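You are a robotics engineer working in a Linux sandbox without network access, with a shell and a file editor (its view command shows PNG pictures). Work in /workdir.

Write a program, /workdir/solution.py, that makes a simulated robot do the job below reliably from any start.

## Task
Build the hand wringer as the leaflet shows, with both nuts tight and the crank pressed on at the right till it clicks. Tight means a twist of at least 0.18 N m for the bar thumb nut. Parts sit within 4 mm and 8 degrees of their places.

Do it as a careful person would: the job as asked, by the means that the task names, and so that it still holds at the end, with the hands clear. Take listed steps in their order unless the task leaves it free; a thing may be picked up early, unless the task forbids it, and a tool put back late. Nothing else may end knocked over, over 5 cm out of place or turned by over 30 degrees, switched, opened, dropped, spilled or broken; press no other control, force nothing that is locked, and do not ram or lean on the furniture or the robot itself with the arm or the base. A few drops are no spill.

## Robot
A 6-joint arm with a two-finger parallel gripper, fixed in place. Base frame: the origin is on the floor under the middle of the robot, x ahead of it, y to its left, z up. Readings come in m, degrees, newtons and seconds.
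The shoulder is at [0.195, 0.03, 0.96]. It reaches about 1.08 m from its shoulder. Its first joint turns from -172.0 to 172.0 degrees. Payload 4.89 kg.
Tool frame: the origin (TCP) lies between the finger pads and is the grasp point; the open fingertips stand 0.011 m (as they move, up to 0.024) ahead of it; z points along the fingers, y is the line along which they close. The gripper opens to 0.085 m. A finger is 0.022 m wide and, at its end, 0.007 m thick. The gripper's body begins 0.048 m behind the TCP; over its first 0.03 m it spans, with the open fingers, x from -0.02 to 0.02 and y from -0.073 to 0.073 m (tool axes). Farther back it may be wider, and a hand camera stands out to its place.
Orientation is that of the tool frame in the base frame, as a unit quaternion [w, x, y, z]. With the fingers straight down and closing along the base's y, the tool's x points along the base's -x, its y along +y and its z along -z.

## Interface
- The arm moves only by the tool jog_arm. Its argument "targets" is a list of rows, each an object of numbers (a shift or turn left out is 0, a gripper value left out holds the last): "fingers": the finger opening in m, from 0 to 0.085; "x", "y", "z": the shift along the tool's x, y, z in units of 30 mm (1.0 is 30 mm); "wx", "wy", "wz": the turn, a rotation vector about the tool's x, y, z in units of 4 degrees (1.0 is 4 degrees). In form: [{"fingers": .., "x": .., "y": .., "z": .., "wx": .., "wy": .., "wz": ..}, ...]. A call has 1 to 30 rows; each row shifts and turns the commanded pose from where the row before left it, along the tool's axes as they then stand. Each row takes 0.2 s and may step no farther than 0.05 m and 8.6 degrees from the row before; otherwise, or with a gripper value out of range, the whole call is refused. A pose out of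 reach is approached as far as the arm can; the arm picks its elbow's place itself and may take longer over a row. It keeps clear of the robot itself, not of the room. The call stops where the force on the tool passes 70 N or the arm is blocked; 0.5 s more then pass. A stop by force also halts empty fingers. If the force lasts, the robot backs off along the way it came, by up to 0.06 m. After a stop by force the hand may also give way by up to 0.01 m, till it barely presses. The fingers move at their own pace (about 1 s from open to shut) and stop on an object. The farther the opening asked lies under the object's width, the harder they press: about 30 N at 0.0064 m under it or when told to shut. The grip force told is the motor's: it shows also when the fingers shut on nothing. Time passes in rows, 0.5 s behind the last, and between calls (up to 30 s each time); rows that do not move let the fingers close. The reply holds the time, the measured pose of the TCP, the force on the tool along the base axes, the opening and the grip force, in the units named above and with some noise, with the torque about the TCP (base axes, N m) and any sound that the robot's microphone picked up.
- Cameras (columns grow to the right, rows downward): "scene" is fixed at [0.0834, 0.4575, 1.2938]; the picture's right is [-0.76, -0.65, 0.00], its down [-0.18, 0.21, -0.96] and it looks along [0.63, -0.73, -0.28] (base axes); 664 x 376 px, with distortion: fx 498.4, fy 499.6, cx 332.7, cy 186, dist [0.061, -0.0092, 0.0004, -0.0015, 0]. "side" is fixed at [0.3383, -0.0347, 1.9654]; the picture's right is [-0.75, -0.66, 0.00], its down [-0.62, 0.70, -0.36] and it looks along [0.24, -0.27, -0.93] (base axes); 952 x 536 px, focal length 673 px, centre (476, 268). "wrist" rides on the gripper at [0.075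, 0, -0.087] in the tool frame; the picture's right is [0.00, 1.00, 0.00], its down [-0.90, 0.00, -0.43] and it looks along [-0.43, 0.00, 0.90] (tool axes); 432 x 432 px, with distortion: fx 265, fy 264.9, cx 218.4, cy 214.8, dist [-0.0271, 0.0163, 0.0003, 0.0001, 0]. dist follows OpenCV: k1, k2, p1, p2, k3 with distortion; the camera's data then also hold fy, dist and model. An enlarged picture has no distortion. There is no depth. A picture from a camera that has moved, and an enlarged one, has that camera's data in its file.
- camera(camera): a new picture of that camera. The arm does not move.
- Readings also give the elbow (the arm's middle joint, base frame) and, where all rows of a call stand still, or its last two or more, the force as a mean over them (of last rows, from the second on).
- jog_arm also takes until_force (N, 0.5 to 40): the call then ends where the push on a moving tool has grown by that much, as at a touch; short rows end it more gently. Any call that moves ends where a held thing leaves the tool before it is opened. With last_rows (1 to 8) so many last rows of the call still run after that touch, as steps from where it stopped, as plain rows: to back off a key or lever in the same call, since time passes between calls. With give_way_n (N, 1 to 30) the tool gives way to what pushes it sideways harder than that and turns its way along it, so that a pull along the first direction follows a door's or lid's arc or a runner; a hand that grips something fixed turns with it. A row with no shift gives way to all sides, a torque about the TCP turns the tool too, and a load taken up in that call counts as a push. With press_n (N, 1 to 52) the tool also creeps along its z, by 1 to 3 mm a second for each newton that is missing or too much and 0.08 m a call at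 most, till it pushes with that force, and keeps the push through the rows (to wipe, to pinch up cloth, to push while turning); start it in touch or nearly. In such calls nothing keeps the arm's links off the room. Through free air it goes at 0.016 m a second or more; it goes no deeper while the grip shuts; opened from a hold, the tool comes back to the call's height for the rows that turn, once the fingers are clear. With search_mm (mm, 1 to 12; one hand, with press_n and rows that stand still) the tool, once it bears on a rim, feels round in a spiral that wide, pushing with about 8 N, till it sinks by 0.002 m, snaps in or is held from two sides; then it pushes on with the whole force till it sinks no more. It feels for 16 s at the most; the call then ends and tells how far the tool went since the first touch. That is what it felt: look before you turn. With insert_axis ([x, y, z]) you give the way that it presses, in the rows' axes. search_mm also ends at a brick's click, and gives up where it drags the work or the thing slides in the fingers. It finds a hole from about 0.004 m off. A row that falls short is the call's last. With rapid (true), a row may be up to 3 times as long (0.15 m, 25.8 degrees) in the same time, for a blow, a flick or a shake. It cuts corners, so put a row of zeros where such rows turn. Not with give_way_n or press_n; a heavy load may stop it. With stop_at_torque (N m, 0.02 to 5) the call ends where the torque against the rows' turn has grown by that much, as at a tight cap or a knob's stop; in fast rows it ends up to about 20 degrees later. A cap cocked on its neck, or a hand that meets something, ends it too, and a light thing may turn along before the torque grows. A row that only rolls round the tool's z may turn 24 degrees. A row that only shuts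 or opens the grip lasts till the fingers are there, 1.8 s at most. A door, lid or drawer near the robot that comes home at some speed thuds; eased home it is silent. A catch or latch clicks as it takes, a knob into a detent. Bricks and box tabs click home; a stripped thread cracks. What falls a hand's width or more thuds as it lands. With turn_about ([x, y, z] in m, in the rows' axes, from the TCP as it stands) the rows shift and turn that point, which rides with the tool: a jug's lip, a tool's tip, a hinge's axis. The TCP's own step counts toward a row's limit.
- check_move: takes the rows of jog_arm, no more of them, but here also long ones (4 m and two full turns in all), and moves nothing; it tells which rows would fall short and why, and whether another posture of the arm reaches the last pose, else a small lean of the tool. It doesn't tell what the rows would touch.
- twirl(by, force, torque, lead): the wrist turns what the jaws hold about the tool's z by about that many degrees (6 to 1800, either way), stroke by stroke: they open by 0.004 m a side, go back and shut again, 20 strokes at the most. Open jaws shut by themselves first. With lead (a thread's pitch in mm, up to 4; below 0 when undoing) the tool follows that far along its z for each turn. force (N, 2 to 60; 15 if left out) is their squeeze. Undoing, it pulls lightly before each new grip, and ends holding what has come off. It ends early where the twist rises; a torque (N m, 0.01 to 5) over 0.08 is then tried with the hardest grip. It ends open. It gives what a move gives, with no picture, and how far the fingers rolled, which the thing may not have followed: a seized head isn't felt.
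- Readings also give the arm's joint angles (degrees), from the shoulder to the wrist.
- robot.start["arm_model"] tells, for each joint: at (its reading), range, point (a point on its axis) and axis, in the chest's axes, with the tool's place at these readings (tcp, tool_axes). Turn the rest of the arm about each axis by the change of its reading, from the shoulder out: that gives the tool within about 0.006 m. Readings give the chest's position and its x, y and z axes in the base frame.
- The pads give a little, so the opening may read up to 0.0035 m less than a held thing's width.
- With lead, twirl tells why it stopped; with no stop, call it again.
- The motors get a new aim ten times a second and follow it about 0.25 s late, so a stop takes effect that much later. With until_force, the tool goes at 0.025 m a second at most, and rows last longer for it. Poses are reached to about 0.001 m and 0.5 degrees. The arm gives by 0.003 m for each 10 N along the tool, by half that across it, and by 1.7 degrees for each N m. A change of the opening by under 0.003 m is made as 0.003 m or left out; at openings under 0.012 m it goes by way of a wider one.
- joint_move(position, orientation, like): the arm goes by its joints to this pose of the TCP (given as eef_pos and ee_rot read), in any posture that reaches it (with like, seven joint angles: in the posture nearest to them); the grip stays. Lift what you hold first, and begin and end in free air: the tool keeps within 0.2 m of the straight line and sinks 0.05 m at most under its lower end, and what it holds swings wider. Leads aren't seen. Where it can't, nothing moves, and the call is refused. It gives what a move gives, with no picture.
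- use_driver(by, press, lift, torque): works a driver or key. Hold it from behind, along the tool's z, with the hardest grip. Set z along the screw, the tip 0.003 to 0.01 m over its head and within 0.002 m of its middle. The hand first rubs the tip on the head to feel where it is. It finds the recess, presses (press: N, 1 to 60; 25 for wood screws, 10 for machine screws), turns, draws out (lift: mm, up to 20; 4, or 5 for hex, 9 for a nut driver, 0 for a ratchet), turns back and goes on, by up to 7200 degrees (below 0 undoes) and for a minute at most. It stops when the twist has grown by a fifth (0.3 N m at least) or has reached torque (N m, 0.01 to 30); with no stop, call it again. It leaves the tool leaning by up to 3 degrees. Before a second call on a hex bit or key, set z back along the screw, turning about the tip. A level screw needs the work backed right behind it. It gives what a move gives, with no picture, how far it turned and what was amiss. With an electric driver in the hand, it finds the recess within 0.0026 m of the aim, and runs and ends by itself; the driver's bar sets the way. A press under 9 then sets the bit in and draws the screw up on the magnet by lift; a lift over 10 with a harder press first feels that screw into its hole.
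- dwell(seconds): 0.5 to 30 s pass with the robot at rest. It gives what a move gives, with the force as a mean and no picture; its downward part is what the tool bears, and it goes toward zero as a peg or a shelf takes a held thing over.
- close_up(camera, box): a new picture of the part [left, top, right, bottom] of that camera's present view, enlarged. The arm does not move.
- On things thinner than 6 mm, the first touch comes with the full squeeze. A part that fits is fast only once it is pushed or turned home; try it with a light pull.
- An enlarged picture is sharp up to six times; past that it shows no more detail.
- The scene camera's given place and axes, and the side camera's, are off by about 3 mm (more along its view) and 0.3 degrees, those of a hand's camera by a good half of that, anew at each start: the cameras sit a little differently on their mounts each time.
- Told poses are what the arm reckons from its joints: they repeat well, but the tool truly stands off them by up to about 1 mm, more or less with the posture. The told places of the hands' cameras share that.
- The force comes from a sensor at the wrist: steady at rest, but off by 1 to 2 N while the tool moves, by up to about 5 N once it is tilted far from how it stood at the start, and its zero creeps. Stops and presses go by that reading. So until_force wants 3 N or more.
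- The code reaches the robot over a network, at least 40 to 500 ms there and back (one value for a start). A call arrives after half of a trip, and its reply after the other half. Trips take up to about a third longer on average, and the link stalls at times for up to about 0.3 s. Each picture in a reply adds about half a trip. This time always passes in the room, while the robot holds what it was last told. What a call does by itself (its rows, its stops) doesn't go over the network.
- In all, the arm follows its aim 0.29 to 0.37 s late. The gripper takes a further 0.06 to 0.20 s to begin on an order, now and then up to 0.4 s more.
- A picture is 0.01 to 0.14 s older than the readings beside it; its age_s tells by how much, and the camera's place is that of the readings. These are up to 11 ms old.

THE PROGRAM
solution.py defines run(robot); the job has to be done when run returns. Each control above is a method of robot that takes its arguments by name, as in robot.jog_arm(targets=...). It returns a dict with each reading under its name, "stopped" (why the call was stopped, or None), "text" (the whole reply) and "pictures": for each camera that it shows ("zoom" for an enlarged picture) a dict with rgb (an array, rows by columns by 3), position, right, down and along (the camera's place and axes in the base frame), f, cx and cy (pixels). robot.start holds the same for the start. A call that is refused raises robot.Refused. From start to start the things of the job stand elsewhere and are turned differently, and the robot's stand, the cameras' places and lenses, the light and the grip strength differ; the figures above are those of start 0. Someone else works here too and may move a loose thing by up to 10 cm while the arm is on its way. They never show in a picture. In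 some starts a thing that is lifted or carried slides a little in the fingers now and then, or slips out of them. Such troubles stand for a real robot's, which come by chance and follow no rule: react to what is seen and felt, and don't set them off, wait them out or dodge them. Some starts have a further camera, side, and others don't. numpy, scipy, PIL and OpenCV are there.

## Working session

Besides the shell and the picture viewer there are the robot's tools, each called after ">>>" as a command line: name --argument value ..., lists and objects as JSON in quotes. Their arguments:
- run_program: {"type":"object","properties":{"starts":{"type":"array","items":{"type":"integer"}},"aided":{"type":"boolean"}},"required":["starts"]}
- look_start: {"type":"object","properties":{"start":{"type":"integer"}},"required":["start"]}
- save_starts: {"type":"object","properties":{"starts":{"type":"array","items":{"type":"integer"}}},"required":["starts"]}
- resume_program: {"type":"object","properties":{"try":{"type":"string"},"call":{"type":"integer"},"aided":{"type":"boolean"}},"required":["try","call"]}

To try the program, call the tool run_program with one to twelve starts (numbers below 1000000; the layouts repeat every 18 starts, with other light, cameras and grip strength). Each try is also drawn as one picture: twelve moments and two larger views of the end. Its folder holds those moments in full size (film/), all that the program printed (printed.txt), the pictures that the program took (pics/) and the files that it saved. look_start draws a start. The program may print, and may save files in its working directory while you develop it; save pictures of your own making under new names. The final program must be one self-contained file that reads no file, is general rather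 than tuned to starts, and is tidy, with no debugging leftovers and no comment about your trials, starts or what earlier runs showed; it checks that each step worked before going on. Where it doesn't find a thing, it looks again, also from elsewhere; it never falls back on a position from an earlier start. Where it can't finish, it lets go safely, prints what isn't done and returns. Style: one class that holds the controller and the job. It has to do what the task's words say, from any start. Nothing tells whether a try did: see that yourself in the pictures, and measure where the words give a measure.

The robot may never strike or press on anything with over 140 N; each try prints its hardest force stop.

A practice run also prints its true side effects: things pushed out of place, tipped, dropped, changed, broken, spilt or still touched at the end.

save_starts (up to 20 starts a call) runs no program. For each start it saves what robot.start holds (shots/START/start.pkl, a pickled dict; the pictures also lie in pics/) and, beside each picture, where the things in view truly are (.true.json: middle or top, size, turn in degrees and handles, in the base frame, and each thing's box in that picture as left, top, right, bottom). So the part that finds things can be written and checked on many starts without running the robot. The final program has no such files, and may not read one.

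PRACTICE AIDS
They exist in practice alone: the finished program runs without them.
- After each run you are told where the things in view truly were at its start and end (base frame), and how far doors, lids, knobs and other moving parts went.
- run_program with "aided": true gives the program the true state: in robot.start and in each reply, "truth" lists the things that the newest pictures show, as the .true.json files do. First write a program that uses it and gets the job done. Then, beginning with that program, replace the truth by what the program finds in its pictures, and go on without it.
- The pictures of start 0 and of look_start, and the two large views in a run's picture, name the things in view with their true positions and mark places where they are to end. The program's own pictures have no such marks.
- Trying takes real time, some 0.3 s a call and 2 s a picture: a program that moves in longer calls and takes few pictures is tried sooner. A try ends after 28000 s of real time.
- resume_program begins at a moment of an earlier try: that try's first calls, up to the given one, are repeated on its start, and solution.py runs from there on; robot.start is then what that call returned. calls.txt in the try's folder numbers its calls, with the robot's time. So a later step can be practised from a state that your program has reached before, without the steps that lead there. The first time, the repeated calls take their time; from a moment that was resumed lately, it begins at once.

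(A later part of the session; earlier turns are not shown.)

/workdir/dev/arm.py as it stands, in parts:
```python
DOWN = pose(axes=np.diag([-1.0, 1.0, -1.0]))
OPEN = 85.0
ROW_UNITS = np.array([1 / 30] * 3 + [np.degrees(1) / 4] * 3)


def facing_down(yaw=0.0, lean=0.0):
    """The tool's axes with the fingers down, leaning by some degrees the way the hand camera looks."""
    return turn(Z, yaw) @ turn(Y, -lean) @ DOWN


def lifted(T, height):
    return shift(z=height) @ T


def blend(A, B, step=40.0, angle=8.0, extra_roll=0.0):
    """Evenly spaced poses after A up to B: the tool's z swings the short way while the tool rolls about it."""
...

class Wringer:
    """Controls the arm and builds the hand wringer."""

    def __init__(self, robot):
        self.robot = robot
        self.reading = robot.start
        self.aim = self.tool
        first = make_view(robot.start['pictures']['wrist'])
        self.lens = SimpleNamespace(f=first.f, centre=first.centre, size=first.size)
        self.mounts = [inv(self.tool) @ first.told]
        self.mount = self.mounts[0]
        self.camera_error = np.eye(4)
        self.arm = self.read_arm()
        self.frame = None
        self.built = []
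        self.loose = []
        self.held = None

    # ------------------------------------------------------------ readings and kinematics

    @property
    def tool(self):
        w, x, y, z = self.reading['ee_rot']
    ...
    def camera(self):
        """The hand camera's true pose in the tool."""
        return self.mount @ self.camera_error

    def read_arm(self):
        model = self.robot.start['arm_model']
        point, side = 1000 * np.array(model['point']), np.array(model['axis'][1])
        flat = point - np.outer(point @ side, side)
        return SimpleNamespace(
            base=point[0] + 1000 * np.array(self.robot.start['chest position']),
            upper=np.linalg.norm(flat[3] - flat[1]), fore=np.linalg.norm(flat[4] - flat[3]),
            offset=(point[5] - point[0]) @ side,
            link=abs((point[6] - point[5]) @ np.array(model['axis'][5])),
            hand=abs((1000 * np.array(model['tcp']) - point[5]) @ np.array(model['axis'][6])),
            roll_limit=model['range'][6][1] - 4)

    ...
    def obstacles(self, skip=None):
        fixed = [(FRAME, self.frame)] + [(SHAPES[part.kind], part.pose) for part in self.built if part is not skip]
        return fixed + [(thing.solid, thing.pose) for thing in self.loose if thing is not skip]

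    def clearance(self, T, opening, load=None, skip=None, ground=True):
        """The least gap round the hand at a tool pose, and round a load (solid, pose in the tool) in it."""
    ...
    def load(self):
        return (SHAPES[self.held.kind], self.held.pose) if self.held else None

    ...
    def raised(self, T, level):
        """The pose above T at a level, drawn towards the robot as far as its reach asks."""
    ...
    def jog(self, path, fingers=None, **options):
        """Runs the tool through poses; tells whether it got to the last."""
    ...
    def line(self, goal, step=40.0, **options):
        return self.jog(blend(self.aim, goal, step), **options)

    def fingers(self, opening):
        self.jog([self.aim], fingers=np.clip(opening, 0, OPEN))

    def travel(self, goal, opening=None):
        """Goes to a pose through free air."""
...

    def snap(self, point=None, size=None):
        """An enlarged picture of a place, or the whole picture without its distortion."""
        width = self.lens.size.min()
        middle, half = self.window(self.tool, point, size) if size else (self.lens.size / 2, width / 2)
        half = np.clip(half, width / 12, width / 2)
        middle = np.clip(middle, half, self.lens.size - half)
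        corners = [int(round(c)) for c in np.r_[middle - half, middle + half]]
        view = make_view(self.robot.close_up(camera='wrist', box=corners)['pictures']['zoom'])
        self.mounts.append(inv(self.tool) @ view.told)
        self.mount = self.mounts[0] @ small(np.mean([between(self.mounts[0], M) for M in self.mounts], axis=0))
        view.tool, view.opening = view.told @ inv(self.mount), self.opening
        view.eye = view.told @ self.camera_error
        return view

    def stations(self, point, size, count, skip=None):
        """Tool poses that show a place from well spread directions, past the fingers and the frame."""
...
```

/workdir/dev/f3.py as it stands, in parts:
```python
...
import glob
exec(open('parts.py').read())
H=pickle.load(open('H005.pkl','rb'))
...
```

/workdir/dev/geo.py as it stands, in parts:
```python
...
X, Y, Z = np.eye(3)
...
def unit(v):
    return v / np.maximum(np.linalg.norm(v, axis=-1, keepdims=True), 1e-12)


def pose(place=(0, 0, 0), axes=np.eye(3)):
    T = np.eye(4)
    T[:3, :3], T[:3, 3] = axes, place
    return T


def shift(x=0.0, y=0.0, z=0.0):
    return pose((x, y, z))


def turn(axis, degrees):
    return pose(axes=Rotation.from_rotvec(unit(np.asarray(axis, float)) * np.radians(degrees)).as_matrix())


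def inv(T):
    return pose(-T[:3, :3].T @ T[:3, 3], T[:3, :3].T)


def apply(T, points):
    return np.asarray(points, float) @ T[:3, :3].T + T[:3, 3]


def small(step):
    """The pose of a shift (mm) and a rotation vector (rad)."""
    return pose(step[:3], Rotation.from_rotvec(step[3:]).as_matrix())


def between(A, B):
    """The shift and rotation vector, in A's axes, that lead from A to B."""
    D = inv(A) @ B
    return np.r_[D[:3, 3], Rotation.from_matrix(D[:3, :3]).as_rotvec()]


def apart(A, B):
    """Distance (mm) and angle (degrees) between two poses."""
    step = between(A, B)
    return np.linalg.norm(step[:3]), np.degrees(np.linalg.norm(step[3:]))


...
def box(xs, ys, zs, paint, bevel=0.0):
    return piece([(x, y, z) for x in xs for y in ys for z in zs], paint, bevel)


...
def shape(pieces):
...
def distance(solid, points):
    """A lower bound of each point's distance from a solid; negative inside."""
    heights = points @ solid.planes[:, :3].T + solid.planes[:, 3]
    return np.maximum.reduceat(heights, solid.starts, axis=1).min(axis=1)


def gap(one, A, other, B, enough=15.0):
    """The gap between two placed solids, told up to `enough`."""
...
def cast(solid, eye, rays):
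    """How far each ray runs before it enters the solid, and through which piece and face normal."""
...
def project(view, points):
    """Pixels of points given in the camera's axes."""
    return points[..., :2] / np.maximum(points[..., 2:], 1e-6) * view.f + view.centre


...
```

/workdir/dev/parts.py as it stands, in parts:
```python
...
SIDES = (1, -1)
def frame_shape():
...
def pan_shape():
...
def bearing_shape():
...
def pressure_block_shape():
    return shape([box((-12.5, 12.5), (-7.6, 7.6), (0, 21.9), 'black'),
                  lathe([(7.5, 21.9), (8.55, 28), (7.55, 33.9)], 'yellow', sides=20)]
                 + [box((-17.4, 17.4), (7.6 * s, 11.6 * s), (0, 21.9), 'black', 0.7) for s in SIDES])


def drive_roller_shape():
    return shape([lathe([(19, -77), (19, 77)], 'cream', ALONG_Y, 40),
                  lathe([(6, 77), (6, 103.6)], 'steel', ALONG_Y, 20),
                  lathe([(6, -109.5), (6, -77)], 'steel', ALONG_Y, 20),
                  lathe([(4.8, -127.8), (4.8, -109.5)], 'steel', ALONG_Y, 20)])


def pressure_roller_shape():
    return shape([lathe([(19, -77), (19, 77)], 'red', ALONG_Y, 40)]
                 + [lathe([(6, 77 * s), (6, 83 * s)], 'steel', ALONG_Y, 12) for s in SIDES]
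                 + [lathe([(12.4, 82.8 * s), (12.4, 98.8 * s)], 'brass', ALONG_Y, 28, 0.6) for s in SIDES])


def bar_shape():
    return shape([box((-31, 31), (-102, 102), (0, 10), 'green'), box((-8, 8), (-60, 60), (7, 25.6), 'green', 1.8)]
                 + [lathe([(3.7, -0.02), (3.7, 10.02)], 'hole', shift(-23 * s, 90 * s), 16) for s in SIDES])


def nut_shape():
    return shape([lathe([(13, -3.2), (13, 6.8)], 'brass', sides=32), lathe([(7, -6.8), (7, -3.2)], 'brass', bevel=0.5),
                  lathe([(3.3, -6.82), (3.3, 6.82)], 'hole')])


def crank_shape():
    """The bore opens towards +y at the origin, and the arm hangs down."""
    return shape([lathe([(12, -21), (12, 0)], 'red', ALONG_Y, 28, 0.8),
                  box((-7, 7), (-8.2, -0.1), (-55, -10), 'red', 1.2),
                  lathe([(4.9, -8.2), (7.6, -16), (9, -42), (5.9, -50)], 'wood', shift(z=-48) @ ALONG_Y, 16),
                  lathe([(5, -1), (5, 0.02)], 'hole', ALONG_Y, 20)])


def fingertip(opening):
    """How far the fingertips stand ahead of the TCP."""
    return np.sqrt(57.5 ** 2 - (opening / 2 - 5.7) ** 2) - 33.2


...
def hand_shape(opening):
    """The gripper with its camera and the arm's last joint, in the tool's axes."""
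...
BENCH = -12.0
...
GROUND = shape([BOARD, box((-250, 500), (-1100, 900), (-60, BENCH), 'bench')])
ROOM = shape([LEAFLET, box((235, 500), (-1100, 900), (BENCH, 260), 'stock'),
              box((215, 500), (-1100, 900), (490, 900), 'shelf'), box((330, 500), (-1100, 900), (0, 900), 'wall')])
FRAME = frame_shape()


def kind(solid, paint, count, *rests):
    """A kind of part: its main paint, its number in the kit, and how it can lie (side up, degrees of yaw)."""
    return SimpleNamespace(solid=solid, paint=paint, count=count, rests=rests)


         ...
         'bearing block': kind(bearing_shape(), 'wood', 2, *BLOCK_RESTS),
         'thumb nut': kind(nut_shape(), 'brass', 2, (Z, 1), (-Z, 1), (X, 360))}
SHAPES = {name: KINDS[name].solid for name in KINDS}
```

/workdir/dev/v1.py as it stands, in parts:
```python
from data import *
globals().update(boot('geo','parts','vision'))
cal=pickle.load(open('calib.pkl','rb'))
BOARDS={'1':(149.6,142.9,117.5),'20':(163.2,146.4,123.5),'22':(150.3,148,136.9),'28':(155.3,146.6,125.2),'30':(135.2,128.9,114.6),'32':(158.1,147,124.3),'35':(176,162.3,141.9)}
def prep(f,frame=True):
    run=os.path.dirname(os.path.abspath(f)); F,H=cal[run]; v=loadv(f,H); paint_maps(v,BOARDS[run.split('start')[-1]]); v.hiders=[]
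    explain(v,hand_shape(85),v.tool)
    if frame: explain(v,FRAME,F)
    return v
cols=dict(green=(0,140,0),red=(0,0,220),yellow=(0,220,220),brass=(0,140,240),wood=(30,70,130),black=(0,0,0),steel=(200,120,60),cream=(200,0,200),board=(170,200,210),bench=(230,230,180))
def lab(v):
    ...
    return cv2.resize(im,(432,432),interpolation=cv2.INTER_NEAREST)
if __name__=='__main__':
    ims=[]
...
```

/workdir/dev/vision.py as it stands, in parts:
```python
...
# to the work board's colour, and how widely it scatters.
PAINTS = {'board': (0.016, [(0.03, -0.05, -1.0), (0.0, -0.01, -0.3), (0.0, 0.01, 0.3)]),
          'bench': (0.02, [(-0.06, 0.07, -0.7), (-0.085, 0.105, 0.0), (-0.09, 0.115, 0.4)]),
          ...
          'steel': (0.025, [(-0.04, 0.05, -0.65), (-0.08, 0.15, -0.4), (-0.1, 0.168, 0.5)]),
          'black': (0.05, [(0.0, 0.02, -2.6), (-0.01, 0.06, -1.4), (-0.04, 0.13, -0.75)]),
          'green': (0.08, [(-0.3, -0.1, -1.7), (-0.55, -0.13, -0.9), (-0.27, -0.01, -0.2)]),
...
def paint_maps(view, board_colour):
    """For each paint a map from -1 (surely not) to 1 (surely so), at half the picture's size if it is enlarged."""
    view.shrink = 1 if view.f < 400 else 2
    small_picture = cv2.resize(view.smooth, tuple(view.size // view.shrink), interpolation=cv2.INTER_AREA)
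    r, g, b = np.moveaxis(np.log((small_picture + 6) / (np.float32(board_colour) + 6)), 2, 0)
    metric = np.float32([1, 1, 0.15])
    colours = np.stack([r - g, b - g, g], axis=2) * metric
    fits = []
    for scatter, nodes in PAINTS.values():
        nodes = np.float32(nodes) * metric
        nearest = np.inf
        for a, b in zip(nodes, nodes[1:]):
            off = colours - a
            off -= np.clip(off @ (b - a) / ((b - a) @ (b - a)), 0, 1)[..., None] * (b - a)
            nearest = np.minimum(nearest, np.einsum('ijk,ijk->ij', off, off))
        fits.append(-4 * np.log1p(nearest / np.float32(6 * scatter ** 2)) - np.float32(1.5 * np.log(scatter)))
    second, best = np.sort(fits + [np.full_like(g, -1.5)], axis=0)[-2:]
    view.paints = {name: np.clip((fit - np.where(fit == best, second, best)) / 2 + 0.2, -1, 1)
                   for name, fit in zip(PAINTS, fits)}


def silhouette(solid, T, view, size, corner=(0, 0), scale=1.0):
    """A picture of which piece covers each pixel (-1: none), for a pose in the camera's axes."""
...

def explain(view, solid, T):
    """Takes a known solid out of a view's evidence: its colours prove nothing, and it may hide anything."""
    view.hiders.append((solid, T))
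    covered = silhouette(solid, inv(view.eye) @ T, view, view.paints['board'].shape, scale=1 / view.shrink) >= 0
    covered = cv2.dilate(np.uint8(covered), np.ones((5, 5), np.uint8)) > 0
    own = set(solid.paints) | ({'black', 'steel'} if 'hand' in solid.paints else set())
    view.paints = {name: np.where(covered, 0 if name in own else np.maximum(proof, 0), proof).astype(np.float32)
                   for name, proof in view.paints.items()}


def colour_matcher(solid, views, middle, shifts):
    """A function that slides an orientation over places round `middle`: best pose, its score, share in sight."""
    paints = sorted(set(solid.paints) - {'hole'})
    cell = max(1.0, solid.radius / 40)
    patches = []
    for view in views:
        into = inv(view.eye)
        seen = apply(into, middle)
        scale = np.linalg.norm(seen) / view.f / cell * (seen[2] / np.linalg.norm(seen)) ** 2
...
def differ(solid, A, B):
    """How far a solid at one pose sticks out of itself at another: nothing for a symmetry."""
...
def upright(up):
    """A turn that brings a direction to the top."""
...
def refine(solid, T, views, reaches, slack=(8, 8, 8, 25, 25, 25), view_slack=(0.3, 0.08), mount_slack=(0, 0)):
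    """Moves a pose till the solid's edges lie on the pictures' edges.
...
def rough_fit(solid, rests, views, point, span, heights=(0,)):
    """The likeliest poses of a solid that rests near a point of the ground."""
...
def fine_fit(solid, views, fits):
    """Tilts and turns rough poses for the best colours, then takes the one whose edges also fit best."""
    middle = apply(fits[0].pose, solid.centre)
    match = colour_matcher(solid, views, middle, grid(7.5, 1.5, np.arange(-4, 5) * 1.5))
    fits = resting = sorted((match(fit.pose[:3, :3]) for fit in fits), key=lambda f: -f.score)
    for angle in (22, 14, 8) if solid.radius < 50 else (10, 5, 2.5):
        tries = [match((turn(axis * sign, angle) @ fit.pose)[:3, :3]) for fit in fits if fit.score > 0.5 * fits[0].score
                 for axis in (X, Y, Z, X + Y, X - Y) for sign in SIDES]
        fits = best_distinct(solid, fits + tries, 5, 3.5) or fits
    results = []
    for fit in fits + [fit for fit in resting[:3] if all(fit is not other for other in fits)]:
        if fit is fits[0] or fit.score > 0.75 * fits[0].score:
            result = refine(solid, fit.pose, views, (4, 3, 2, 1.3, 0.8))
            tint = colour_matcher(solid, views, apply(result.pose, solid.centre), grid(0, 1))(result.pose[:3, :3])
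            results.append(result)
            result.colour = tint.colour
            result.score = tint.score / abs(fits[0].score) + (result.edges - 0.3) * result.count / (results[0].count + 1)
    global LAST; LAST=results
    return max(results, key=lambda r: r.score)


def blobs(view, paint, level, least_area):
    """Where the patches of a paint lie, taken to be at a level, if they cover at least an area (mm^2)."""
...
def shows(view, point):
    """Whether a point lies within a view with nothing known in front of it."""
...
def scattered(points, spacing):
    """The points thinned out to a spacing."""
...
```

View /workdir/my/a.png

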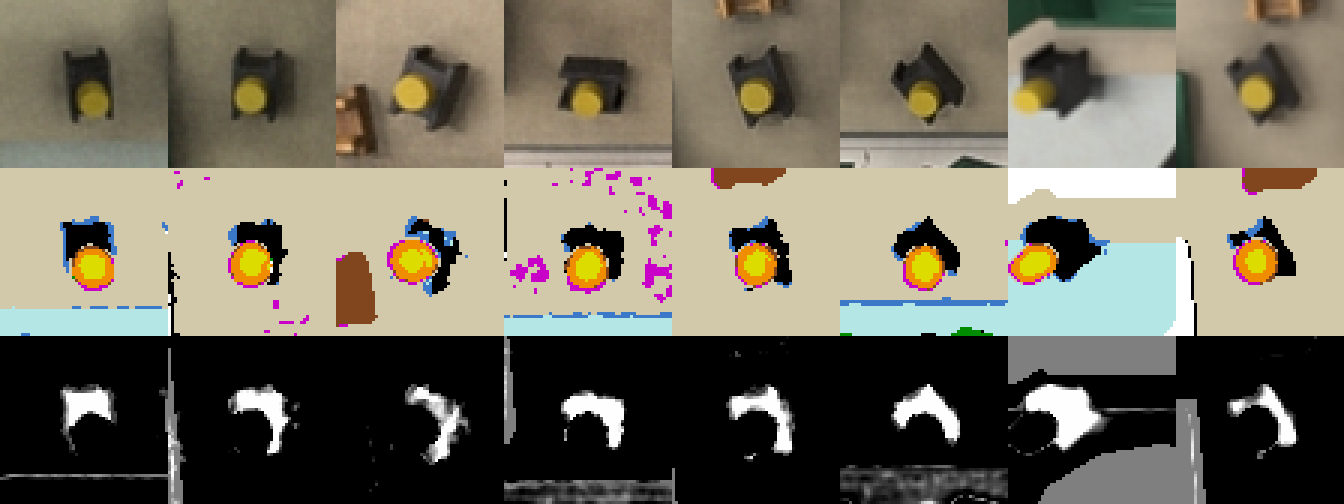

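```bash
cd /workdir/dev; export OMP_NUM_THREADS=1; python - <<'E'
s=open('vision.py').read()
s=s.replace("(0.03, -0.05, -1.0), (0.0, -0.01, -0.3)","(0.02, -0.04, -0.8), (0.0, -0.01, -0.3)")
s=s.replace("'black': (0.05, [(0.0, 0.02, -2.6), (-0.01, 0.06, -1.4), (-0.04, 0.13, -0.75)])","'black': (0.06, [(0.0, 0.02, -2.6), (-0.01, 0.05, -1.4), (-0.04, 0.11, -0.75)])")
s=s.replace("view.shrink = 1 if view.f < 400 else 2","view.shrink = 1 if view.f < 600 else 2")
a=s.index("def explain"); b=s.index("def colour_matcher")
s=s[:a]+'''def knowing(view, solids):
    """The view with known solids taken out of its evidence: their colours prove nothing, and they may hide things."""
    paints = dict(view.paints)
    for solid, T in solids:
        covered = silhouette(solid, inv(view.eye) @ T, view, paints['board'].shape, scale=1 / view.shrink) >= 0
        covered = cv2.dilate(np.uint8(covered), np.ones((5, 5), np.uint8)) > 0
        own = set(solid.paints) | ({'black', 'steel'} if 'hand' in solid.paints else set())
        for name in paints if covered.any() else ():
            paints[name] = np.where(covered, np.maximum(paints[name], 0) * np.float32(name not in own), paints[name])
    return SimpleNamespace(**dict(vars(view), paints=paints, hiders=view.hiders + list(solids)))


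'''+s[b:]
s=s.replace("""    global LAST; LAST=results
""","""    global LAST; LAST=results  #DEV
""")
open('vision.py','w').write(s)
s=open('v1.py').read()
s=s.replace("""    explain(v,hand_shape(85),v.tool)
    if frame: explain(v,FRAME,F)
    return v""","""    return knowing(v,[(hand_shape(85),v.tool)]+[(FRAME,F)]*frame)""")
open('v1.py','w').write(s)
s=open('parts.py').read()
s=s[:s.index("\n\ndef kind(")].rstrip()+"\n"
open('parts.py','w').write(s)
E
cat > kit.py <<'E'


# ---------------------------------------------------------------- how the parts are held and where they go

def patch(xs, ys, zs):
    return np.array(list(product(*(np.linspace(a, b, int((b - a) / 1.5) + 1) for a, b in (xs, ys, zs)))))


def pinches(closing, width, contact, middle, depths, offsets, angles, seats=True, cost=0.0):
    """Tool poses, in a part's axes, that bring the pads onto its contact points; the poorer the hold, the dearer."""
    grips = []
    for angle, side, depth, offset in product(angles, SIDES, depths, offsets):
        axes = turn(closing, angle)[:3, :3] @ np.c_[np.cross(Z, side * closing), side * closing, -Z]
        tip = middle + axes @ (offset, 0, depth)
        x, _, z = ((contact - tip) @ axes).T
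        hold = np.sqrt(np.clip((11 - np.abs(x)) / 5, 0, 1) * np.clip(-z / 7, 0, 1) * (z > -37)).sum()
        grips.append(SimpleNamespace(pose=pose(tip - fingertip(width) * axes[:, 2], axes), width=width, hold=hold,
                                     cost=cost + 0.012 * abs(offset) + 0.01 * depth,
                                     seats=seats(angle, offset) if callable(seats) else seats))
    firmest = max(grip.hold for grip in grips)
    for grip in grips:
        grip.cost -= np.log(grip.hold / firmest + 1e-9)
    return [grip for grip in grips if grip.hold > 0.15 * firmest]


def block_grips(height, flange, depths):
    """By the flanges' faces, as the block goes into its slot, or by the flanges' ends, to turn it over."""
    every, offsets = range(0, 360, 15), range(-8, 9, 4)
    faces = np.vstack([patch((-17, 17), (0, 0), (0, flange))]
                      + [patch((x, x + 5), (0, 0), (flange, height)) for x in (-12, 7) if height > flange])
    ends = np.vstack([patch((0, 0), (y, y + 3), (0, flange)) for y in (-11, 8)])
    return (pinches(Y, 23.2, faces, height / 2 * Z, depths, offsets, every)
            + pinches(X, 34.8, ends, flange / 2 * Z, range(0, 11, 2), offsets, every, False, 0.3))


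def long_grips(width, heights, reach, depths, angles):
    offsets = [0] + [side * offset for offset in range(12, reach + 1, 11) for side in SIDES]
    return pinches(X, width, patch((0, 0), (-reach - 14, reach + 14), heights), np.mean(heights) * Z,
                   depths, offsets, angles)


def nut_grips():
    return pinches(Y, 25.5, patch((0, 0), (0, 0), (-3, 6.5)), 0 * Z, np.arange(-2, 9), np.arange(-6, 7, 1.5),
                   range(0, 360, 15), lambda angle, offset: angle == 0 and offset == 0)


def crank_grips():
    """By the hub, to press it on, or by the handle, to stand it on its back."""
    return (pinches(X, 24, patch((0, 0), (-21, 0), (0, 0)), -10.5 * Y, range(0, 11, 2), range(-6, 7, 3),
                    range(0, 360, 5))
            + [SimpleNamespace(**dict(vars(grip), pose=shift(0, -36, -48) @ turn(Y, 90) @ grip.pose)) for grip in
               pinches(X, 17.6, patch((0, 0), (-10, 8), (0, 0)), 0 * Z, range(0, 11, 2), range(-6, 7, 3),
                       range(0, 360, 15), False)])


def spins(axis, degrees):
    return [turn(axis, angle) for angle in degrees]


def kind(solid, paints, count, rests, grips, alike=(np.eye(4),), axle=None, ready=Z):
    """A kind of part: the paints to find it by, its number in the kit, how it can lie (side up, degrees of yaw),
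    its grips, the turns that leave it alike, the axis that it is round about, and the side up it is taken from."""
    return SimpleNamespace(solid=solid, paints=paints, count=count, rests=rests, grips=grips, alike=alike,
                           axle=axle, ready=ready)


BLOCK_RESTS = (Z, 180), (-Z, 180), (X, 360), (Y, 360)
END_FOR_END = spins(Z, (0, 180))
ROLLER_GRIPS = long_grips(38, (0, 0), 34, (7, 9), (0, 15, -15, 30, -30))
KINDS = {
    'pressure roller': kind(pressure_roller_shape(), ['red'], 1, [(Z, 180)], ROLLER_GRIPS, END_FOR_END, Y),
    'drive roller': kind(drive_roller_shape(), ['cream'], 1, [(Z, 360)], ROLLER_GRIPS, axle=Y),
    'top bar': kind(bar_shape(), ['green'], 1, [(Z, 180)],
                    long_grips(16, (11, 24), 45, (-4, -2, 0, 2, 5), (0, 15, -15, 30, -30, 40, -40)), END_FOR_END),
    'drip pan': kind(pan_shape(), ['steel'], 1, [(Z, 180)],
                     long_grips(80, (1, 17), 56, (0, 2, 4), (0, 10, -10, 20, -20)), END_FOR_END),
    'crank': kind(crank_shape(), ['red'], 1, [(X, 360), (-X, 360), (-Y, 360), ((0, 1, -0.6), 360)], crank_grips(),
                  ready=-Y),
    'pressure block': kind(pressure_block_shape(), ['yellow', 'black'], 2, BLOCK_RESTS,
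                           block_grips(21.9, 21.9, range(-3, 10, 2)), END_FOR_END),
    'bearing block': kind(bearing_shape(), ['wood'], 2, BLOCK_RESTS, block_grips(26.8, 13.7, range(-3, 12, 2)),
                          END_FOR_END),
    'thumb nut': kind(nut_shape(), ['brass'], 2, [(Z, 1), (-Z, 1), (X, 360)], nut_grips(),
                      spins(Z, range(0, 360, 30)), Z)}
SHAPES = {name: KINDS[name].solid for name in KINDS}
CRADLES = shape([box((-24, 24), (y - 7, y + 7), (-23, -3), 'wood') for y in (-55, 55)])


def step(name, kind, seat, stand_off, way=Z, drop=0):
    """A step of the leaflet: the part's seat in the frame, the way out of it, how far out the part is lined up,
    and how far it may slide down by itself where the hand can't follow."""
    return SimpleNamespace(name=name, kind=kind, seat=seat, stand_off=stand_off, way=way, drop=drop)


HANDS = ('left', 1), ('right', -1)
STEPS = ([step('drip pan', 'drip pan', shift(z=15), 146)]
         + [step(f'{hand} bearing block', 'bearing block', shift(0, 90 * s, 49.6), 111, drop=24) for hand, s in HANDS]
         + [step('drive roller', 'drive roller', shift(z=69.5), 100),
            step('pressure roller', 'pressure roller', shift(z=107.5), 66)]
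         + [step(f'{hand} pressure block', 'pressure block', shift(0, 90 * s, 119.9), 41) for hand, s in HANDS]
         + [step('top bar', 'top bar', shift(z=155), 34)]
         + [step(f'{hand} thumb nut', 'thumb nut', shift(-23 * s, 90 * s, 171.8), 34) for hand, s in HANDS]
         + [step('crank', 'crank', shift(0, -109.5, 69.5), 30, -Y)])
E
cat > job.py <<'E'

    # ------------------------------------------------------------ finding the frame and the parts

    def look(self, point=None, size=None, corners=None):
        """A picture with its paints told apart and the hand taken out."""
        return self.prepared(self.snap(point, size, corners))

    def prepared(self, view):
        paint_maps(view, self.board_colour)
        view.hiders = []
        return knowing(view, [(hand_shape(round(view.opening)), view.tool)])

    def viewpoint(self, point, back, reach, yaw, lean):
        axes = facing_down(yaw, lean)
        return pose(point + unit(np.array(back)) * reach - apply(axes, self.camera[:3, 3]), axes[:3, :3])

    def find_frame(self):
        """Finds the frame from over the bench's front edge, then measures it and the camera's mount from all round."""
        views = []
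        for row in ((-200, -400), (0, -550, -300)):
            for y in row:
                if self.travel(shift(430, y, 1240) @ facing_down(0, 12), OPEN):
                    views.append(self.look())
            seeds = scattered([p for view in views for p in blobs(view, 'green', WORK_LEVEL + 15, 6000)], 40)
            fits = [rough_fit(FRAME, [(Z, 180)], views, p - 15 * Z, 60, np.arange(-60, 61, 6))[0] for p in seeds]
            if not fits:
                continue
            fit = refine(FRAME, max(fits, key=lambda f: f.score).pose, views, (8, 5, 3, 2),
                         (10, 10, 10, 0.3, 0.3, 5), (1.5, 0.2))
            log('frame rough', fit.pose[:3, 3].round(1), round(fit.edges, 2))  #DEV
            if fit.edges > 0.6:
                self.frame = fit.pose if fit.pose[0, 0] > 0 else fit.pose @ turn(Z, 180)
                if self.calibrate():
                    return
        raise Unfinished('the frame was not found')

    def calibrate(self):
        point, views = apply(self.frame, (0, 0, 90)), []
        for yaw, lean, back in ((0, -15, (-0.1, 0, 1)), (70, 5, (-0.2, -0.55, 1)), (10, 20, (-0.9, 0, 1)),
                                (-90, 0, (0, 0.5, 1)), (-150, -10, (0.1, 0.1, 1))):
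            if self.travel(self.viewpoint(point, back, 330, yaw, lean)):
                views.append(self.look(point, 290))
        fit = refine(FRAME, self.frame, views, (7, 5, 3, 2, 1.4, 1), (5, 5, 5, 0.3, 0.3, 2), (0.3, 0.04), (3, 0.25))
        log('frame', fit.pose[:3, 3].round(1), round(fit.edges, 2), len(views), show(fit.mount))  #DEV
        if len(views) < 3 or fit.edges < 0.6:
            return False
        self.frame, self.camera_error = fit.pose, self.camera_error @ fit.mount
        return True

    def ground(self, point):
        """The point of the board, the bench or the frame's base under a point."""
        top = np.r_[apply(inv(self.frame), point)[:2], 20]
        drop = min(20 - BENCH, *(cast(solid, top, -Z[None])[0][0] for solid in (GROUND, FRAME)))
        return apply(self.frame, top - drop * Z)

    def overview(self, y, forward):
        """Two pictures of the bench, side by side, from above a place along it."""
        for back in range(0, 200, 40):
            T = (self.frame @ shift(-100 - back, y * (1 - back / 600), 320 - forward)
                 @ facing_down(np.sign(y) * back / 4, back / 8 - 5 + forward))
            if self.clearance(T, OPEN) > 14 and self.travel(T, OPEN):
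                width = self.lens.size[0]
                edge = int(0.6 * width)
                return [self.snap(corners=[left, 0, left + edge, edge]) for left in (0, width - edge)]
        return []

    def survey(self, forward=0):
        """Looks over the whole bench for the parts that are still loose."""
        side = 1 if (inv(self.frame) @ self.aim)[1, 3] > 0 else -1
        shots = [view for y in (240, 20, -210, -420)[::side] for view in self.overview(y + 3 * forward, forward)]
        spots = apply(self.frame, list(product(range(-200, -70, 20), range(-400, 350, 30), [0])))
        samples = [view.smooth[v, u] for view in shots
                   for u, v in project(view, apply(inv(view.eye), spots)).astype(int)
                   if 0 <= u < view.size[0] and 0 <= v < 0.8 * view.size[1]]
        if len(samples) > 50 and not self.built:
            self.board_colour = np.median(samples, axis=0)
        self.loose = [thing for thing in self.loose if thing.kind is None]
        views = [knowing(self.prepared(view), self.obstacles()) for view in shots]
        for name, sort in KINDS.items():
            missing = sort.count - sum(part.kind == name for part in self.built)
            for fit in self.candidates(name, views)[:missing]:
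                known = len(self.loose)
                self.note_loose(name, fit.pose)
                views = [knowing(view, [(thing.solid, thing.pose) for thing in self.loose[known:]]) for view in views]
                log('  survey', name, round(fit.colour, 2), show(inv(self.frame) @ fit.pose @ pose(sort.solid.centre)))  #DEV

    def candidates(self, name, views):
        """Rough poses of a kind of part in views of the bench, the likeliest first."""
        sort, solid = KINDS[name], SHAPES[name]
        seeds = []
        for view, paint in product(views, sort.paints):
            eye = apply(inv(self.frame), view.eye[:3, 3])
            for point in blobs(view, paint, self.frame[2, 3] + 12, 0.12 * solid.radius ** 2):
                place = apply(inv(self.frame), point)
                if (distance(WORK_AREA, place[None])[0] < 0
                        and cast(ROOM, eye, unit(place - eye)[None])[0][0] > np.linalg.norm(place - eye)):
                    seeds.append(point)
        fits, kept = [], []
        for point in scattered(seeds, 0.5 * solid.radius):
            seeing = [view for view in views if shows(view, point)]
            if seeing:
                fits += rough_fit(solid, sort.rests, seeing, self.ground(point), 0.5 * solid.radius + 6, (-3, 0, 4))[:1]
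        taken = [place for other, place in self.mistakes if other == name]
        for fit in sorted(fits, key=lambda f: -f.colour):
            middle = apply(fit.pose, solid.centre)
            if fit.colour > 0.1 and all(np.linalg.norm(middle - place) > 0.9 * solid.radius for place in taken):
                kept.append(fit)
                taken.append(middle)
        return kept

    def note_loose(self, name, T):
        """Enters a loose part in the map, and the cradles under a roller that lies clear of the board."""
        thing = SimpleNamespace(kind=name, solid=SHAPES[name], pose=T, sharp=False, trouble=0)
        self.loose.append(thing)
        if 'roller' in name and not self.built and sum(other.kind is None for other in self.loose) < 2:
            self.loose.append(SimpleNamespace(kind=None, solid=CRADLES, pose=self.levelled(name, T)))
        return thing

    @staticmethod
    def levelled(name, T):
        """The pose of a round part, spun about its axis so that it stands as upright as it can."""
        axle = KINDS[name].axle
        if axle is None:
            return T
        top, up = (Z if axle @ Y else X), T[2, :3]
        return T @ turn(axle, np.degrees(np.arctan2(np.cross(top, up) @ axle, top @ up)))

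    def views_of(self, solid, T, count, skip=None):
        """Enlarged pictures of a solid from several sides."""
        point, size = apply(T, solid.centre), 2 * solid.radius + 45
        views = []
        for station in self.stations(point, size, count + 2, skip):
            if len(views) < count and self.travel(station, OPEN):
                views.append(knowing(self.look(point, size), self.obstacles(skip)))
        return views

    def measure(self, thing):
        """Takes a loose part's exact pose; tells whether it is where the map has it."""
        solid, sort = thing.solid, KINDS[thing.kind]
        views = self.views_of(solid, thing.pose, 3, thing)
        if len(views) < 2:
            return False
        point = self.ground(apply(thing.pose, solid.centre))
        fit = fine_fit(solid, views, rough_fit(solid, sort.rests, views, point, 18, range(-8, 13, 4)))
        log('measure', thing.kind, len(views), round(fit.colour, 2), round(fit.edges, 2), show(inv(self.frame) @ fit.pose), round(self.height(solid, fit.pose), 1))  #DEV
        if fit.colour < 0.35 or fit.edges < 0.5:
            return False
        sunk = min(self.height(solid, fit.pose), 0)
        thing.pose, thing.sharp = self.levelled(thing.kind, lifted(fit.pose, -sunk)), True
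        return True

    def locate(self, name):
        """A loose part of a kind, exactly measured; the bench is surveyed again where the map fails."""
        for forward in (None, 0, 14, 7, 20):
            if forward is not None:
                self.survey(forward)
            things = [thing for thing in self.loose if thing.kind == name]
            for thing in sorted(things, key=lambda t: (t.trouble, np.linalg.norm(t.pose[:3, 3] - self.aim[:3, 3]))):
                if self.measure(thing):
                    return thing
                self.loose.remove(thing)
                if forward is not None:
                    self.mistakes.append((name, apply(thing.pose, thing.solid.centre)))
        raise Unfinished(f'no {name} was found')

    # ------------------------------------------------------------ planning grips

    def ways_to_lie(self, name, T):
        """The poses that a round part may as well be taken to have."""
        axle = KINDS[name].axle
        if axle is None:
            return [T]
        if abs(T[2, :3] @ axle) > 0.8:
            return [T @ spin for spin in spins(axle, range(0, 180, 15))]
        return [T @ spin for spin in spins(axle, (0, 12, -12, 24, -24) if axle @ Y else [0])]

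    def slant_costs(self, grips, T):
        """What each grip of a part at a pose costs for the tool's slant; infinite where the tips meet the ground."""
        tools = inv(self.frame) @ T @ np.array([grip.pose for grip in grips])
        tips = np.array([[(x, y, fingertip(grip.width), 1) for x in (-11, 11)
                          for y in (-grip.width / 2 - 7, grip.width / 2 + 7)] for grip in grips])
        heights = distance(GROUND, np.einsum('nij,nkj->nki', tools, tips)[..., :3].reshape(-1, 3))
        slant = np.degrees(np.arccos(np.clip(-tools[:, 2, 2], -1, 1)))
        return np.where((heights.reshape(-1, 4).min(axis=1) > TIP_GAP) & (slant < 68), slant / 100 + (slant / 60) ** 3,
                        np.inf)

    def grip_options(self, name, T, seats_only):
        grips = [grip for grip in KINDS[name].grips if grip.seats or not seats_only]
        options = [(grip.cost + cost, lie, grip) for lie in self.ways_to_lie(name, T)
                   for grip, cost in zip(grips, self.slant_costs(grips, lie)) if np.isfinite(cost)]
        return sorted(options, key=lambda option: option[0])

    def access(self, name, T, grip, skip):
        """The opening with which the hand can come to a grip of a part at a pose, or None."""
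        tool = T @ grip.pose
        posture = self.posture(tool)
        if (posture is None or posture.spare < 10 or abs(posture.roll) > self.arm.roll_limit - 8
                or self.height(hand_shape(round(grip.width)), tool) < TIP_GAP):
            return None
        for opening in sorted({min(round(grip.width + 2 * play), OPEN) for play in (7, 4.5, 3)}, reverse=True):
            if all(gap(hand_shape(width), grip.pose @ shift(z=-back), SHAPES[name], np.eye(4), 2) > 0.8
                   and self.clearance(tool @ shift(z=-back), width, skip=skip, ground=False) > 2.5
                   for width, back in ((round(grip.width + 3), 0), (opening, 0), (opening, 18), (opening, APPROACH))):
                return opening
        return None

    def seating(self, step, grip_pose, width):
        """The seat (of those alike) that suits a grip best, and how far above it the hand must let go; or None."""
        best = None
        for alike in KINDS[step.kind].alike:
            seat = self.frame @ step.seat @ alike
            way = self.frame[:3, :3] @ step.way
            tool, opening = seat @ grip_pose, min(width + 5, OPEN)
            posture = self.posture(tool)
            if posture is None or posture.spare < 10 or abs(posture.roll) > self.arm.roll_limit - 8:
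                continue
            cost = (abs(posture.roll) / 200) ** 2
            if best and cost >= best.cost:
                continue
            drop = next((out for out in range(0, step.drop + 1, 2)
                         if self.clearance(pose(way * out) @ tool, opening) > (3 if step.drop else 1.5)), None)
            if drop is not None and all(self.clearance(pose(way * out) @ tool, width) > 2.5
                                        for out in np.linspace(drop, step.stand_off + 20, 8)[1:]):
                best = SimpleNamespace(seat=seat, drop=drop, cost=cost)
        return best

    def direct_plan(self, step, T, skip):
        """A grip that takes a part from a pose straight to its seat."""
        seatings, best = self.seatings.setdefault(step.name, {}), None
        for cost, lie, grip in self.grip_options(step.kind, T, True):
            if best and cost > best.cost:
                break
            if seatings.get(id(grip), True) is None:
                continue
            opening = self.access(step.kind, lie, grip, skip)
            if opening:
                if id(grip) not in seatings:
                    seatings[id(grip)] = self.seating(step, grip.pose, grip.width)
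                seating = seatings[id(grip)]
                if seating:
                    cost += (seating.cost + 0.03 * seating.drop + (self.posture(lie @ grip.pose).roll / 300) ** 2
                             + 0.3 * (opening < min(grip.width + 12, OPEN)))
                    if best is None or cost < best.cost:
                        best = SimpleNamespace(cost=cost, lie=lie, grip=grip, opening=opening, target=None)
        return best

    def free_spots(self, solid, skip):
        """Places on the board with room to set a part down and take it anew."""
        spots = []
        for x, y in product(range(-170, -30, 30), range(-350, 300, 35)):
            point = apply(self.frame, (x, y, 5))
            room = min([distance(other, apply(inv(T), point)[None])[0] for other, T in self.obstacles(skip)]
                       + [1.5 * (x + 215), 1.5 * (y + 430)]) - solid.radius
            if room > 8:
                far = np.linalg.norm((point - self.arm.base)[:2])
                spots.append((abs(far - 600) / 8 - min(room, 70), apply(self.frame, (x, y, 0))))
        return scattered([point for _, point in sorted(spots, key=lambda spot: spot[0])], 70)[:3]

    def detour_plan(self, step, T, skip, turns=3):
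        """A grip and a place to set the part down, from where it comes to its seat in fewer grips."""
        sort, solid = KINDS[step.kind], SHAPES[step.kind]
        now = T[2, :3] @ sort.ready
        ups = [sort.ready] + [up for up in (X, -X, Y, -Y, Z, -Z) if turns > 1 and now - 0.5 < up @ sort.ready < 0.5
                              and any(np.array_equal(up, sign * np.array(rest)) for rest, _ in sort.rests
                                      for sign in (SIDES if up @ Z == 0 else [1]))
                              and (turns > 2 or up @ sort.ready > now + 0.5)]
        spots = self.free_spots(solid, skip)
        options = self.grip_options(step.kind, T, False)
        for up in sorted(ups, key=lambda up: -up @ sort.ready) if spots and options else ():
            rest = upright(up)
            rest = pose(-apply(rest, solid.centre) * (1, 1, 0) - Z * apply(rest, solid.hull)[:, 2].min()) @ rest
            costs = self.slant_costs([grip for _, _, grip in options], pose(spots[0]) @ rest)
            picks, onward = 0, {}
            for i in np.argsort(costs + [option[0] for option in options]):
                _, lie, grip = options[i]
                if not np.isfinite(costs[i]) or picks > 12:
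                    break
                opening = self.access(step.kind, lie, grip, skip)
                picks += bool(opening)
                targets = [(k, pose(spot) @ turn(Z, yaw) @ rest) for k, (spot, yaw)
                           in enumerate(product(spots, range(0, 360, 20))) if opening]
                for k, target in sorted(targets, key=lambda t: self.strain(t[1] @ grip.pose) + t[0] // 18):
                    if onward.get(k, True) and self.access(step.kind, target, grip, skip):
                        if k not in onward:
                            onward[k] = (self.direct_plan(step, target, skip) if up is sort.ready
                                         else self.detour_plan(step, target, skip, turns - 1))
                        if onward[k]:
                            return SimpleNamespace(lie=lie, grip=grip, opening=opening, target=target)
        return None

    def strain(self, T):
        """How awkward a tool pose is for the arm."""
        posture = self.posture(T)
        return (posture.roll / 150) ** 2 + ((posture.spare - 250) / 200) ** 2 if posture else np.inf

    # ------------------------------------------------------------ taking and setting down

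    def settle(self, goal, way, pivot=None):
        """Comes to a pose along a way, with a last turn about the rollers' axis: the arm stops a little short of
        its aim, and so does that where it matters least."""
        pivot = pose(goal[:3, 3] if pivot is None else pivot)
        before = pose(4 * way) @ pivot @ turn(self.frame[:3, 1], 1.2) @ inv(pivot) @ goal
        return self.jog(blend(self.aim, before) + [before, goal, goal])

    def pick(self, thing, plan):
        """Takes a part, after a last look that it still lies there."""
        solid, tool = thing.solid, plan.lie @ plan.grip.pose
        if not self.travel(tool @ shift(z=-APPROACH), plan.opening):
            return False
        size = min(2 * solid.radius + 40, 220)
        view = knowing(self.look(apply(plan.lie, solid.centre), size), self.obstacles(thing))
        fit = refine(solid, plan.lie, [view], (3, 2, 1.2, 0.8), (1.5, 1.5, 1.5, 1, 1, 1), (0, 0))
        log('last look', round(fit.edges, 2), int(fit.count), show(inv(plan.lie) @ fit.pose), 'grip', show(plan.grip.pose), plan.opening)  #DEV
        if fit.edges < 0.45 or differ(solid, plan.lie, fit.pose) > 4:
            return False
        tool = tool @ shift(y=(inv(tool) @ apply_pose_shift(plan.lie, fit.pose) @ tool)[1, 3])
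        reached = self.line(tool @ shift(z=-APPROACH + 8)) and self.line(tool, until_force=8)
        if not reached and apart(self.tool, tool)[0] > 2:
            log('blocked', show(inv(tool) @ self.tool), self.force)  #DEV
            self.line(self.aim @ shift(z=-APPROACH))
            return False
        self.fingers(0)
        log('gripped', round(self.opening, 1), self.force)  #DEV
        if not -5 < self.opening - plan.grip.width < 2:
            self.let_go(plan.opening)
            return False
        self.loose.remove(thing)
        self.held = SimpleNamespace(kind=thing.kind, pose=inv(plan.grip.pose), width=self.opening)
        self.line(lifted(self.aim, 4), 2)
        for height in range(30, 200, 20):
            above = self.raised(self.aim, self.aim[2, 3] + height)
            if self.clearance(above, self.opening, self.load) > 8:
                break
        self.line(above)
        return self.holding() and self.see_held()

    def holding(self):
        """Whether the part is still between the fingers."""
        if self.held and self.opening < self.held.width - 4:
            log('lost', self.reading['text'])  #DEV
            self.held = None
        return self.held is not None

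    def held_views(self):
        """Pictures of the held part and what lies under it."""
        solid, T = self.load[0], self.tool @ self.held.pose
        if solid.radius < 50:
            return [self.look(apply(T, solid.centre) - 10 * Z, 2 * solid.radius + 55)]
        ends = apply(T, [(0, y, solid.centre[2]) for y in (-80, 80)])
        return [self.look(max(ends, key=lambda end: end @ self.tool[:3, 0]), 90), self.look()]

    def see_held(self, views=None):
        """Measures how the part sits in the fingers, where it can slide over the pads and turn on them."""
        views = views or self.held_views()
        solid, tool = self.load[0], views[0].tool
        views = [knowing(view, self.obstacles()) for view in views]
        closing = np.abs(self.held.pose[1, :3])
        slack = np.r_[3 - 2.6 * closing, 0.6 + 4 * closing]
        fits = [refine(solid, tool @ self.held.pose, views, (3, 2, 1.2, 0.7, 0.5), slack, (0, 0))]
        log('held', round(fits[0].edges, 2), int(fits[0].count), show(inv(tool @ self.held.pose) @ fits[0].pose), round(self.opening, 1))  #DEV
        self.held.pose = inv(tool) @ fits[0].pose
        return True

    def let_go(self, opening, way=None):
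        """Opens the fingers and draws the hand back."""
        self.fingers(opening)
        self.held = None
        self.line(self.aim @ shift(z=-APPROACH) if way is None else pose(way) @ self.aim)

    def put_down(self, target, opening):
        """Sets the held part down at a pose, by touch."""
        name, solid = self.held.kind, self.load[0]
        tool = target @ inv(self.held.pose)
        if not (self.travel(lifted(tool, 25)) and self.holding()):
            return False
        self.line(lifted(tool, 5))
        self.line(lifted(tool, -3), 1, until_force=3)
        log('put down', show(inv(tool) @ self.tool), self.force)  #DEV
        place = self.tool @ self.held.pose
        self.let_go(opening)
        self.note_loose(name, place)
        return True

    # ------------------------------------------------------------ fitting the parts

    def line_up(self, step, seat):
        """Brings the held part in line with its seat, as one picture shows both; gives the aim that seats it."""
        way = self.frame[:3, :3] @ step.way
        out, own = pose(way * step.stand_off), inv(self.frame) @ seat
        goal = out @ seat @ inv(self.held.pose)
        if not self.travel(pose(way * 20) @ goal):
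            return None
        for _ in range(4):
            if not (self.settle(goal, way, (out @ seat)[:3, 3]) and self.holding()):
                return None
            views = self.held_views()
            if not self.see_held(views):
                return None
            part = views[0].tool @ self.held.pose
            views = [knowing(view, self.obstacles()[1:] + [(self.load[0], part)]) for view in views]
            frame = refine(FRAME, self.frame, views, (2.5, 1.5, 1, 0.6), (1, 1, 0.6, 0.05, 0.05, 0.1), (0, 0))
            error = between(self.aligned(step.kind, part, out @ frame.pose @ own), out @ frame.pose @ own)
            log('line up', round(frame.edges, 2), int(frame.count), show(inv(self.frame) @ frame.pose), 'error', show(small(error)), 'lag', show(inv(goal) @ views[0].tool))  #DEV
            keep_views(step.name, views, [(FRAME, frame.pose), (self.load[0], part)])  #DEV
            goal = out @ frame.pose @ own @ inv(self.aligned(step.kind, part, out @ frame.pose @ own)) @ goal
            across = np.linalg.norm(np.cross(error[:3], step.way))
            if across < 0.35 and np.linalg.norm(error[3:] * (1, 0.3, 1)) * self.load[0].radius < 0.45:
                break
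        return inv(out) @ goal if self.settle(goal, way, (out @ seat)[:3, 3]) else None

    @staticmethod
    def aligned(name, T, like):
        """The pose of a round part, spun about its axis to come nearest to another pose."""
        axle = KINDS[name].axle
        return T if axle is None else T @ turn(axle, np.degrees(between(T, like)[3:] @ axle))

    def short_of(self, goal, step):
        """How far the tool stands out from a goal along a step's way."""
        return (self.tool[:3, 3] - goal[:3, 3]) @ self.frame[:3, :3] @ step.way

    def insert(self, step):
        """Lowers the held part into its seat and lets go."""
        seating = self.seating(step, inv(self.held.pose), self.held.width)
        goal = seating and self.line_up(step, seating.seat)
        if goal is None:
            return False
        if step.kind == 'thumb nut':
            return self.screw_on(step, goal)
        if step.kind == 'crank':
            return self.press_on(step, goal)
        self.line(lifted(goal, seating.drop or -2), 20, until_force=6)
        short = self.short_of(goal, step)
        log('insert', step.name, 'drop', seating.drop, 'short', round(short, 1), self.force, self.reading['stopped'])  #DEV
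        self.let_go(min(self.held.width + 9, OPEN), Z * (step.stand_off - short + 15))
        return True

    def screw_on(self, step, goal):
        self.line(lifted(goal, 16))
        self.line(lifted(goal, 5), 1, until_force=4)
        log('nut touch', round(self.short_of(goal, step), 1), self.force, self.reading['text'])  #DEV
        for _ in range(4):
            self.reading = self.robot.twirl(by=1800, force=15, torque=0.26, lead=1)
            self.aim = self.tool
            log('twirl', round(self.short_of(goal, step), 1), self.reading['text'])  #DEV
            if self.short_of(goal, step) < 1:
                break
        self.let_go(40, 40 * Z)
        return True

    def press_on(self, step, goal):
        way = self.frame[:3, :3] @ step.way
        self.line(pose(way * 21) @ goal)
        self.line(pose(way * -3) @ goal, 2, until_force=6)
        log('crank touch', round(self.short_of(goal, step), 1), self.force, self.reading['text'])  #DEV
        for push in (15, 25, 40):
            self.line(pose(way * -15) @ goal, 2, until_force=push)
            log('crank push', round(self.short_of(goal, step), 1), self.force, self.reading['text'])  #DEV
            if 'click' in self.reading['text']:
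                break
        self.let_go(40)
        return True

    def inspect(self, step):
        """Where the part of a step is, if it is at or near its seat."""
        solid, seat = SHAPES[step.kind], self.frame @ step.seat
        views = self.views_of(solid, seat, 2)
        fit = refine(solid, seat, views, (5, 3, 2, 1.2, 0.8), (3, 3, 3, 4, 4, 4))
        log('inspect', step.name, len(views), round(fit.edges, 2), int(fit.count), show(inv(seat) @ fit.pose))  #DEV
        keep_views('seen ' + step.name, views, [(solid, fit.pose)])  #DEV
        return fit.pose

    def do(self, step):
        for _ in range(6):
            thing = self.locate(step.kind)
            plan = self.direct_plan(step, thing.pose, thing) or self.detour_plan(step, thing.pose, thing)
            log('plan', plan and plan.target is not None, self.reading['time_s'])  #DEV
            if not (plan and self.pick(thing, plan)):
                thing.trouble += 1
            elif plan.target is not None:
                self.put_down(plan.target, plan.opening)
            elif self.insert(step):
                self.inspect(step)
                self.built.append(SimpleNamespace(kind=step.kind, pose=self.frame @ step.seat))
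                return
            if self.held:
                raise Unfinished('stuck')
        raise Unfinished(f'the {step.name} could not be fitted')

    def build(self):
        if self.frame is None:
            self.find_frame()
            self.survey()
        for step in STEPS[len(self.built):]:
            checkpoint(self, step)  #DEV
            self.do(step)


def run(robot):
    robot = Spy(robot)  #DEV
    wringer = Wringer(robot)
    restore(wringer)  #DEV
    try:
        wringer.build()
    except Unfinished as reason:
        print('Not done:', reason)
E
python - <<'E'
s=open('job.py').read()
s=s.replace("""        tool = tool @ shift(y=(inv(tool) @ apply_pose_shift(plan.lie, fit.pose) @ tool)[1, 3])
""","""        tool = tool @ shift(y=(apply(fit.pose, solid.centre) - apply(plan.lie, solid.centre)) @ tool[:3, 1])
""")
open('job.py','w').write(s)
s=open('arm.py').read()
s=s.replace("""OPEN = 85.0
""","""OPEN = 85
APPROACH = 45.0
TIP_GAP = 1.4
WORK_LEVEL = 890.0
""")
s=s.replace('''class Wringer:
''','''class Unfinished(Exception):
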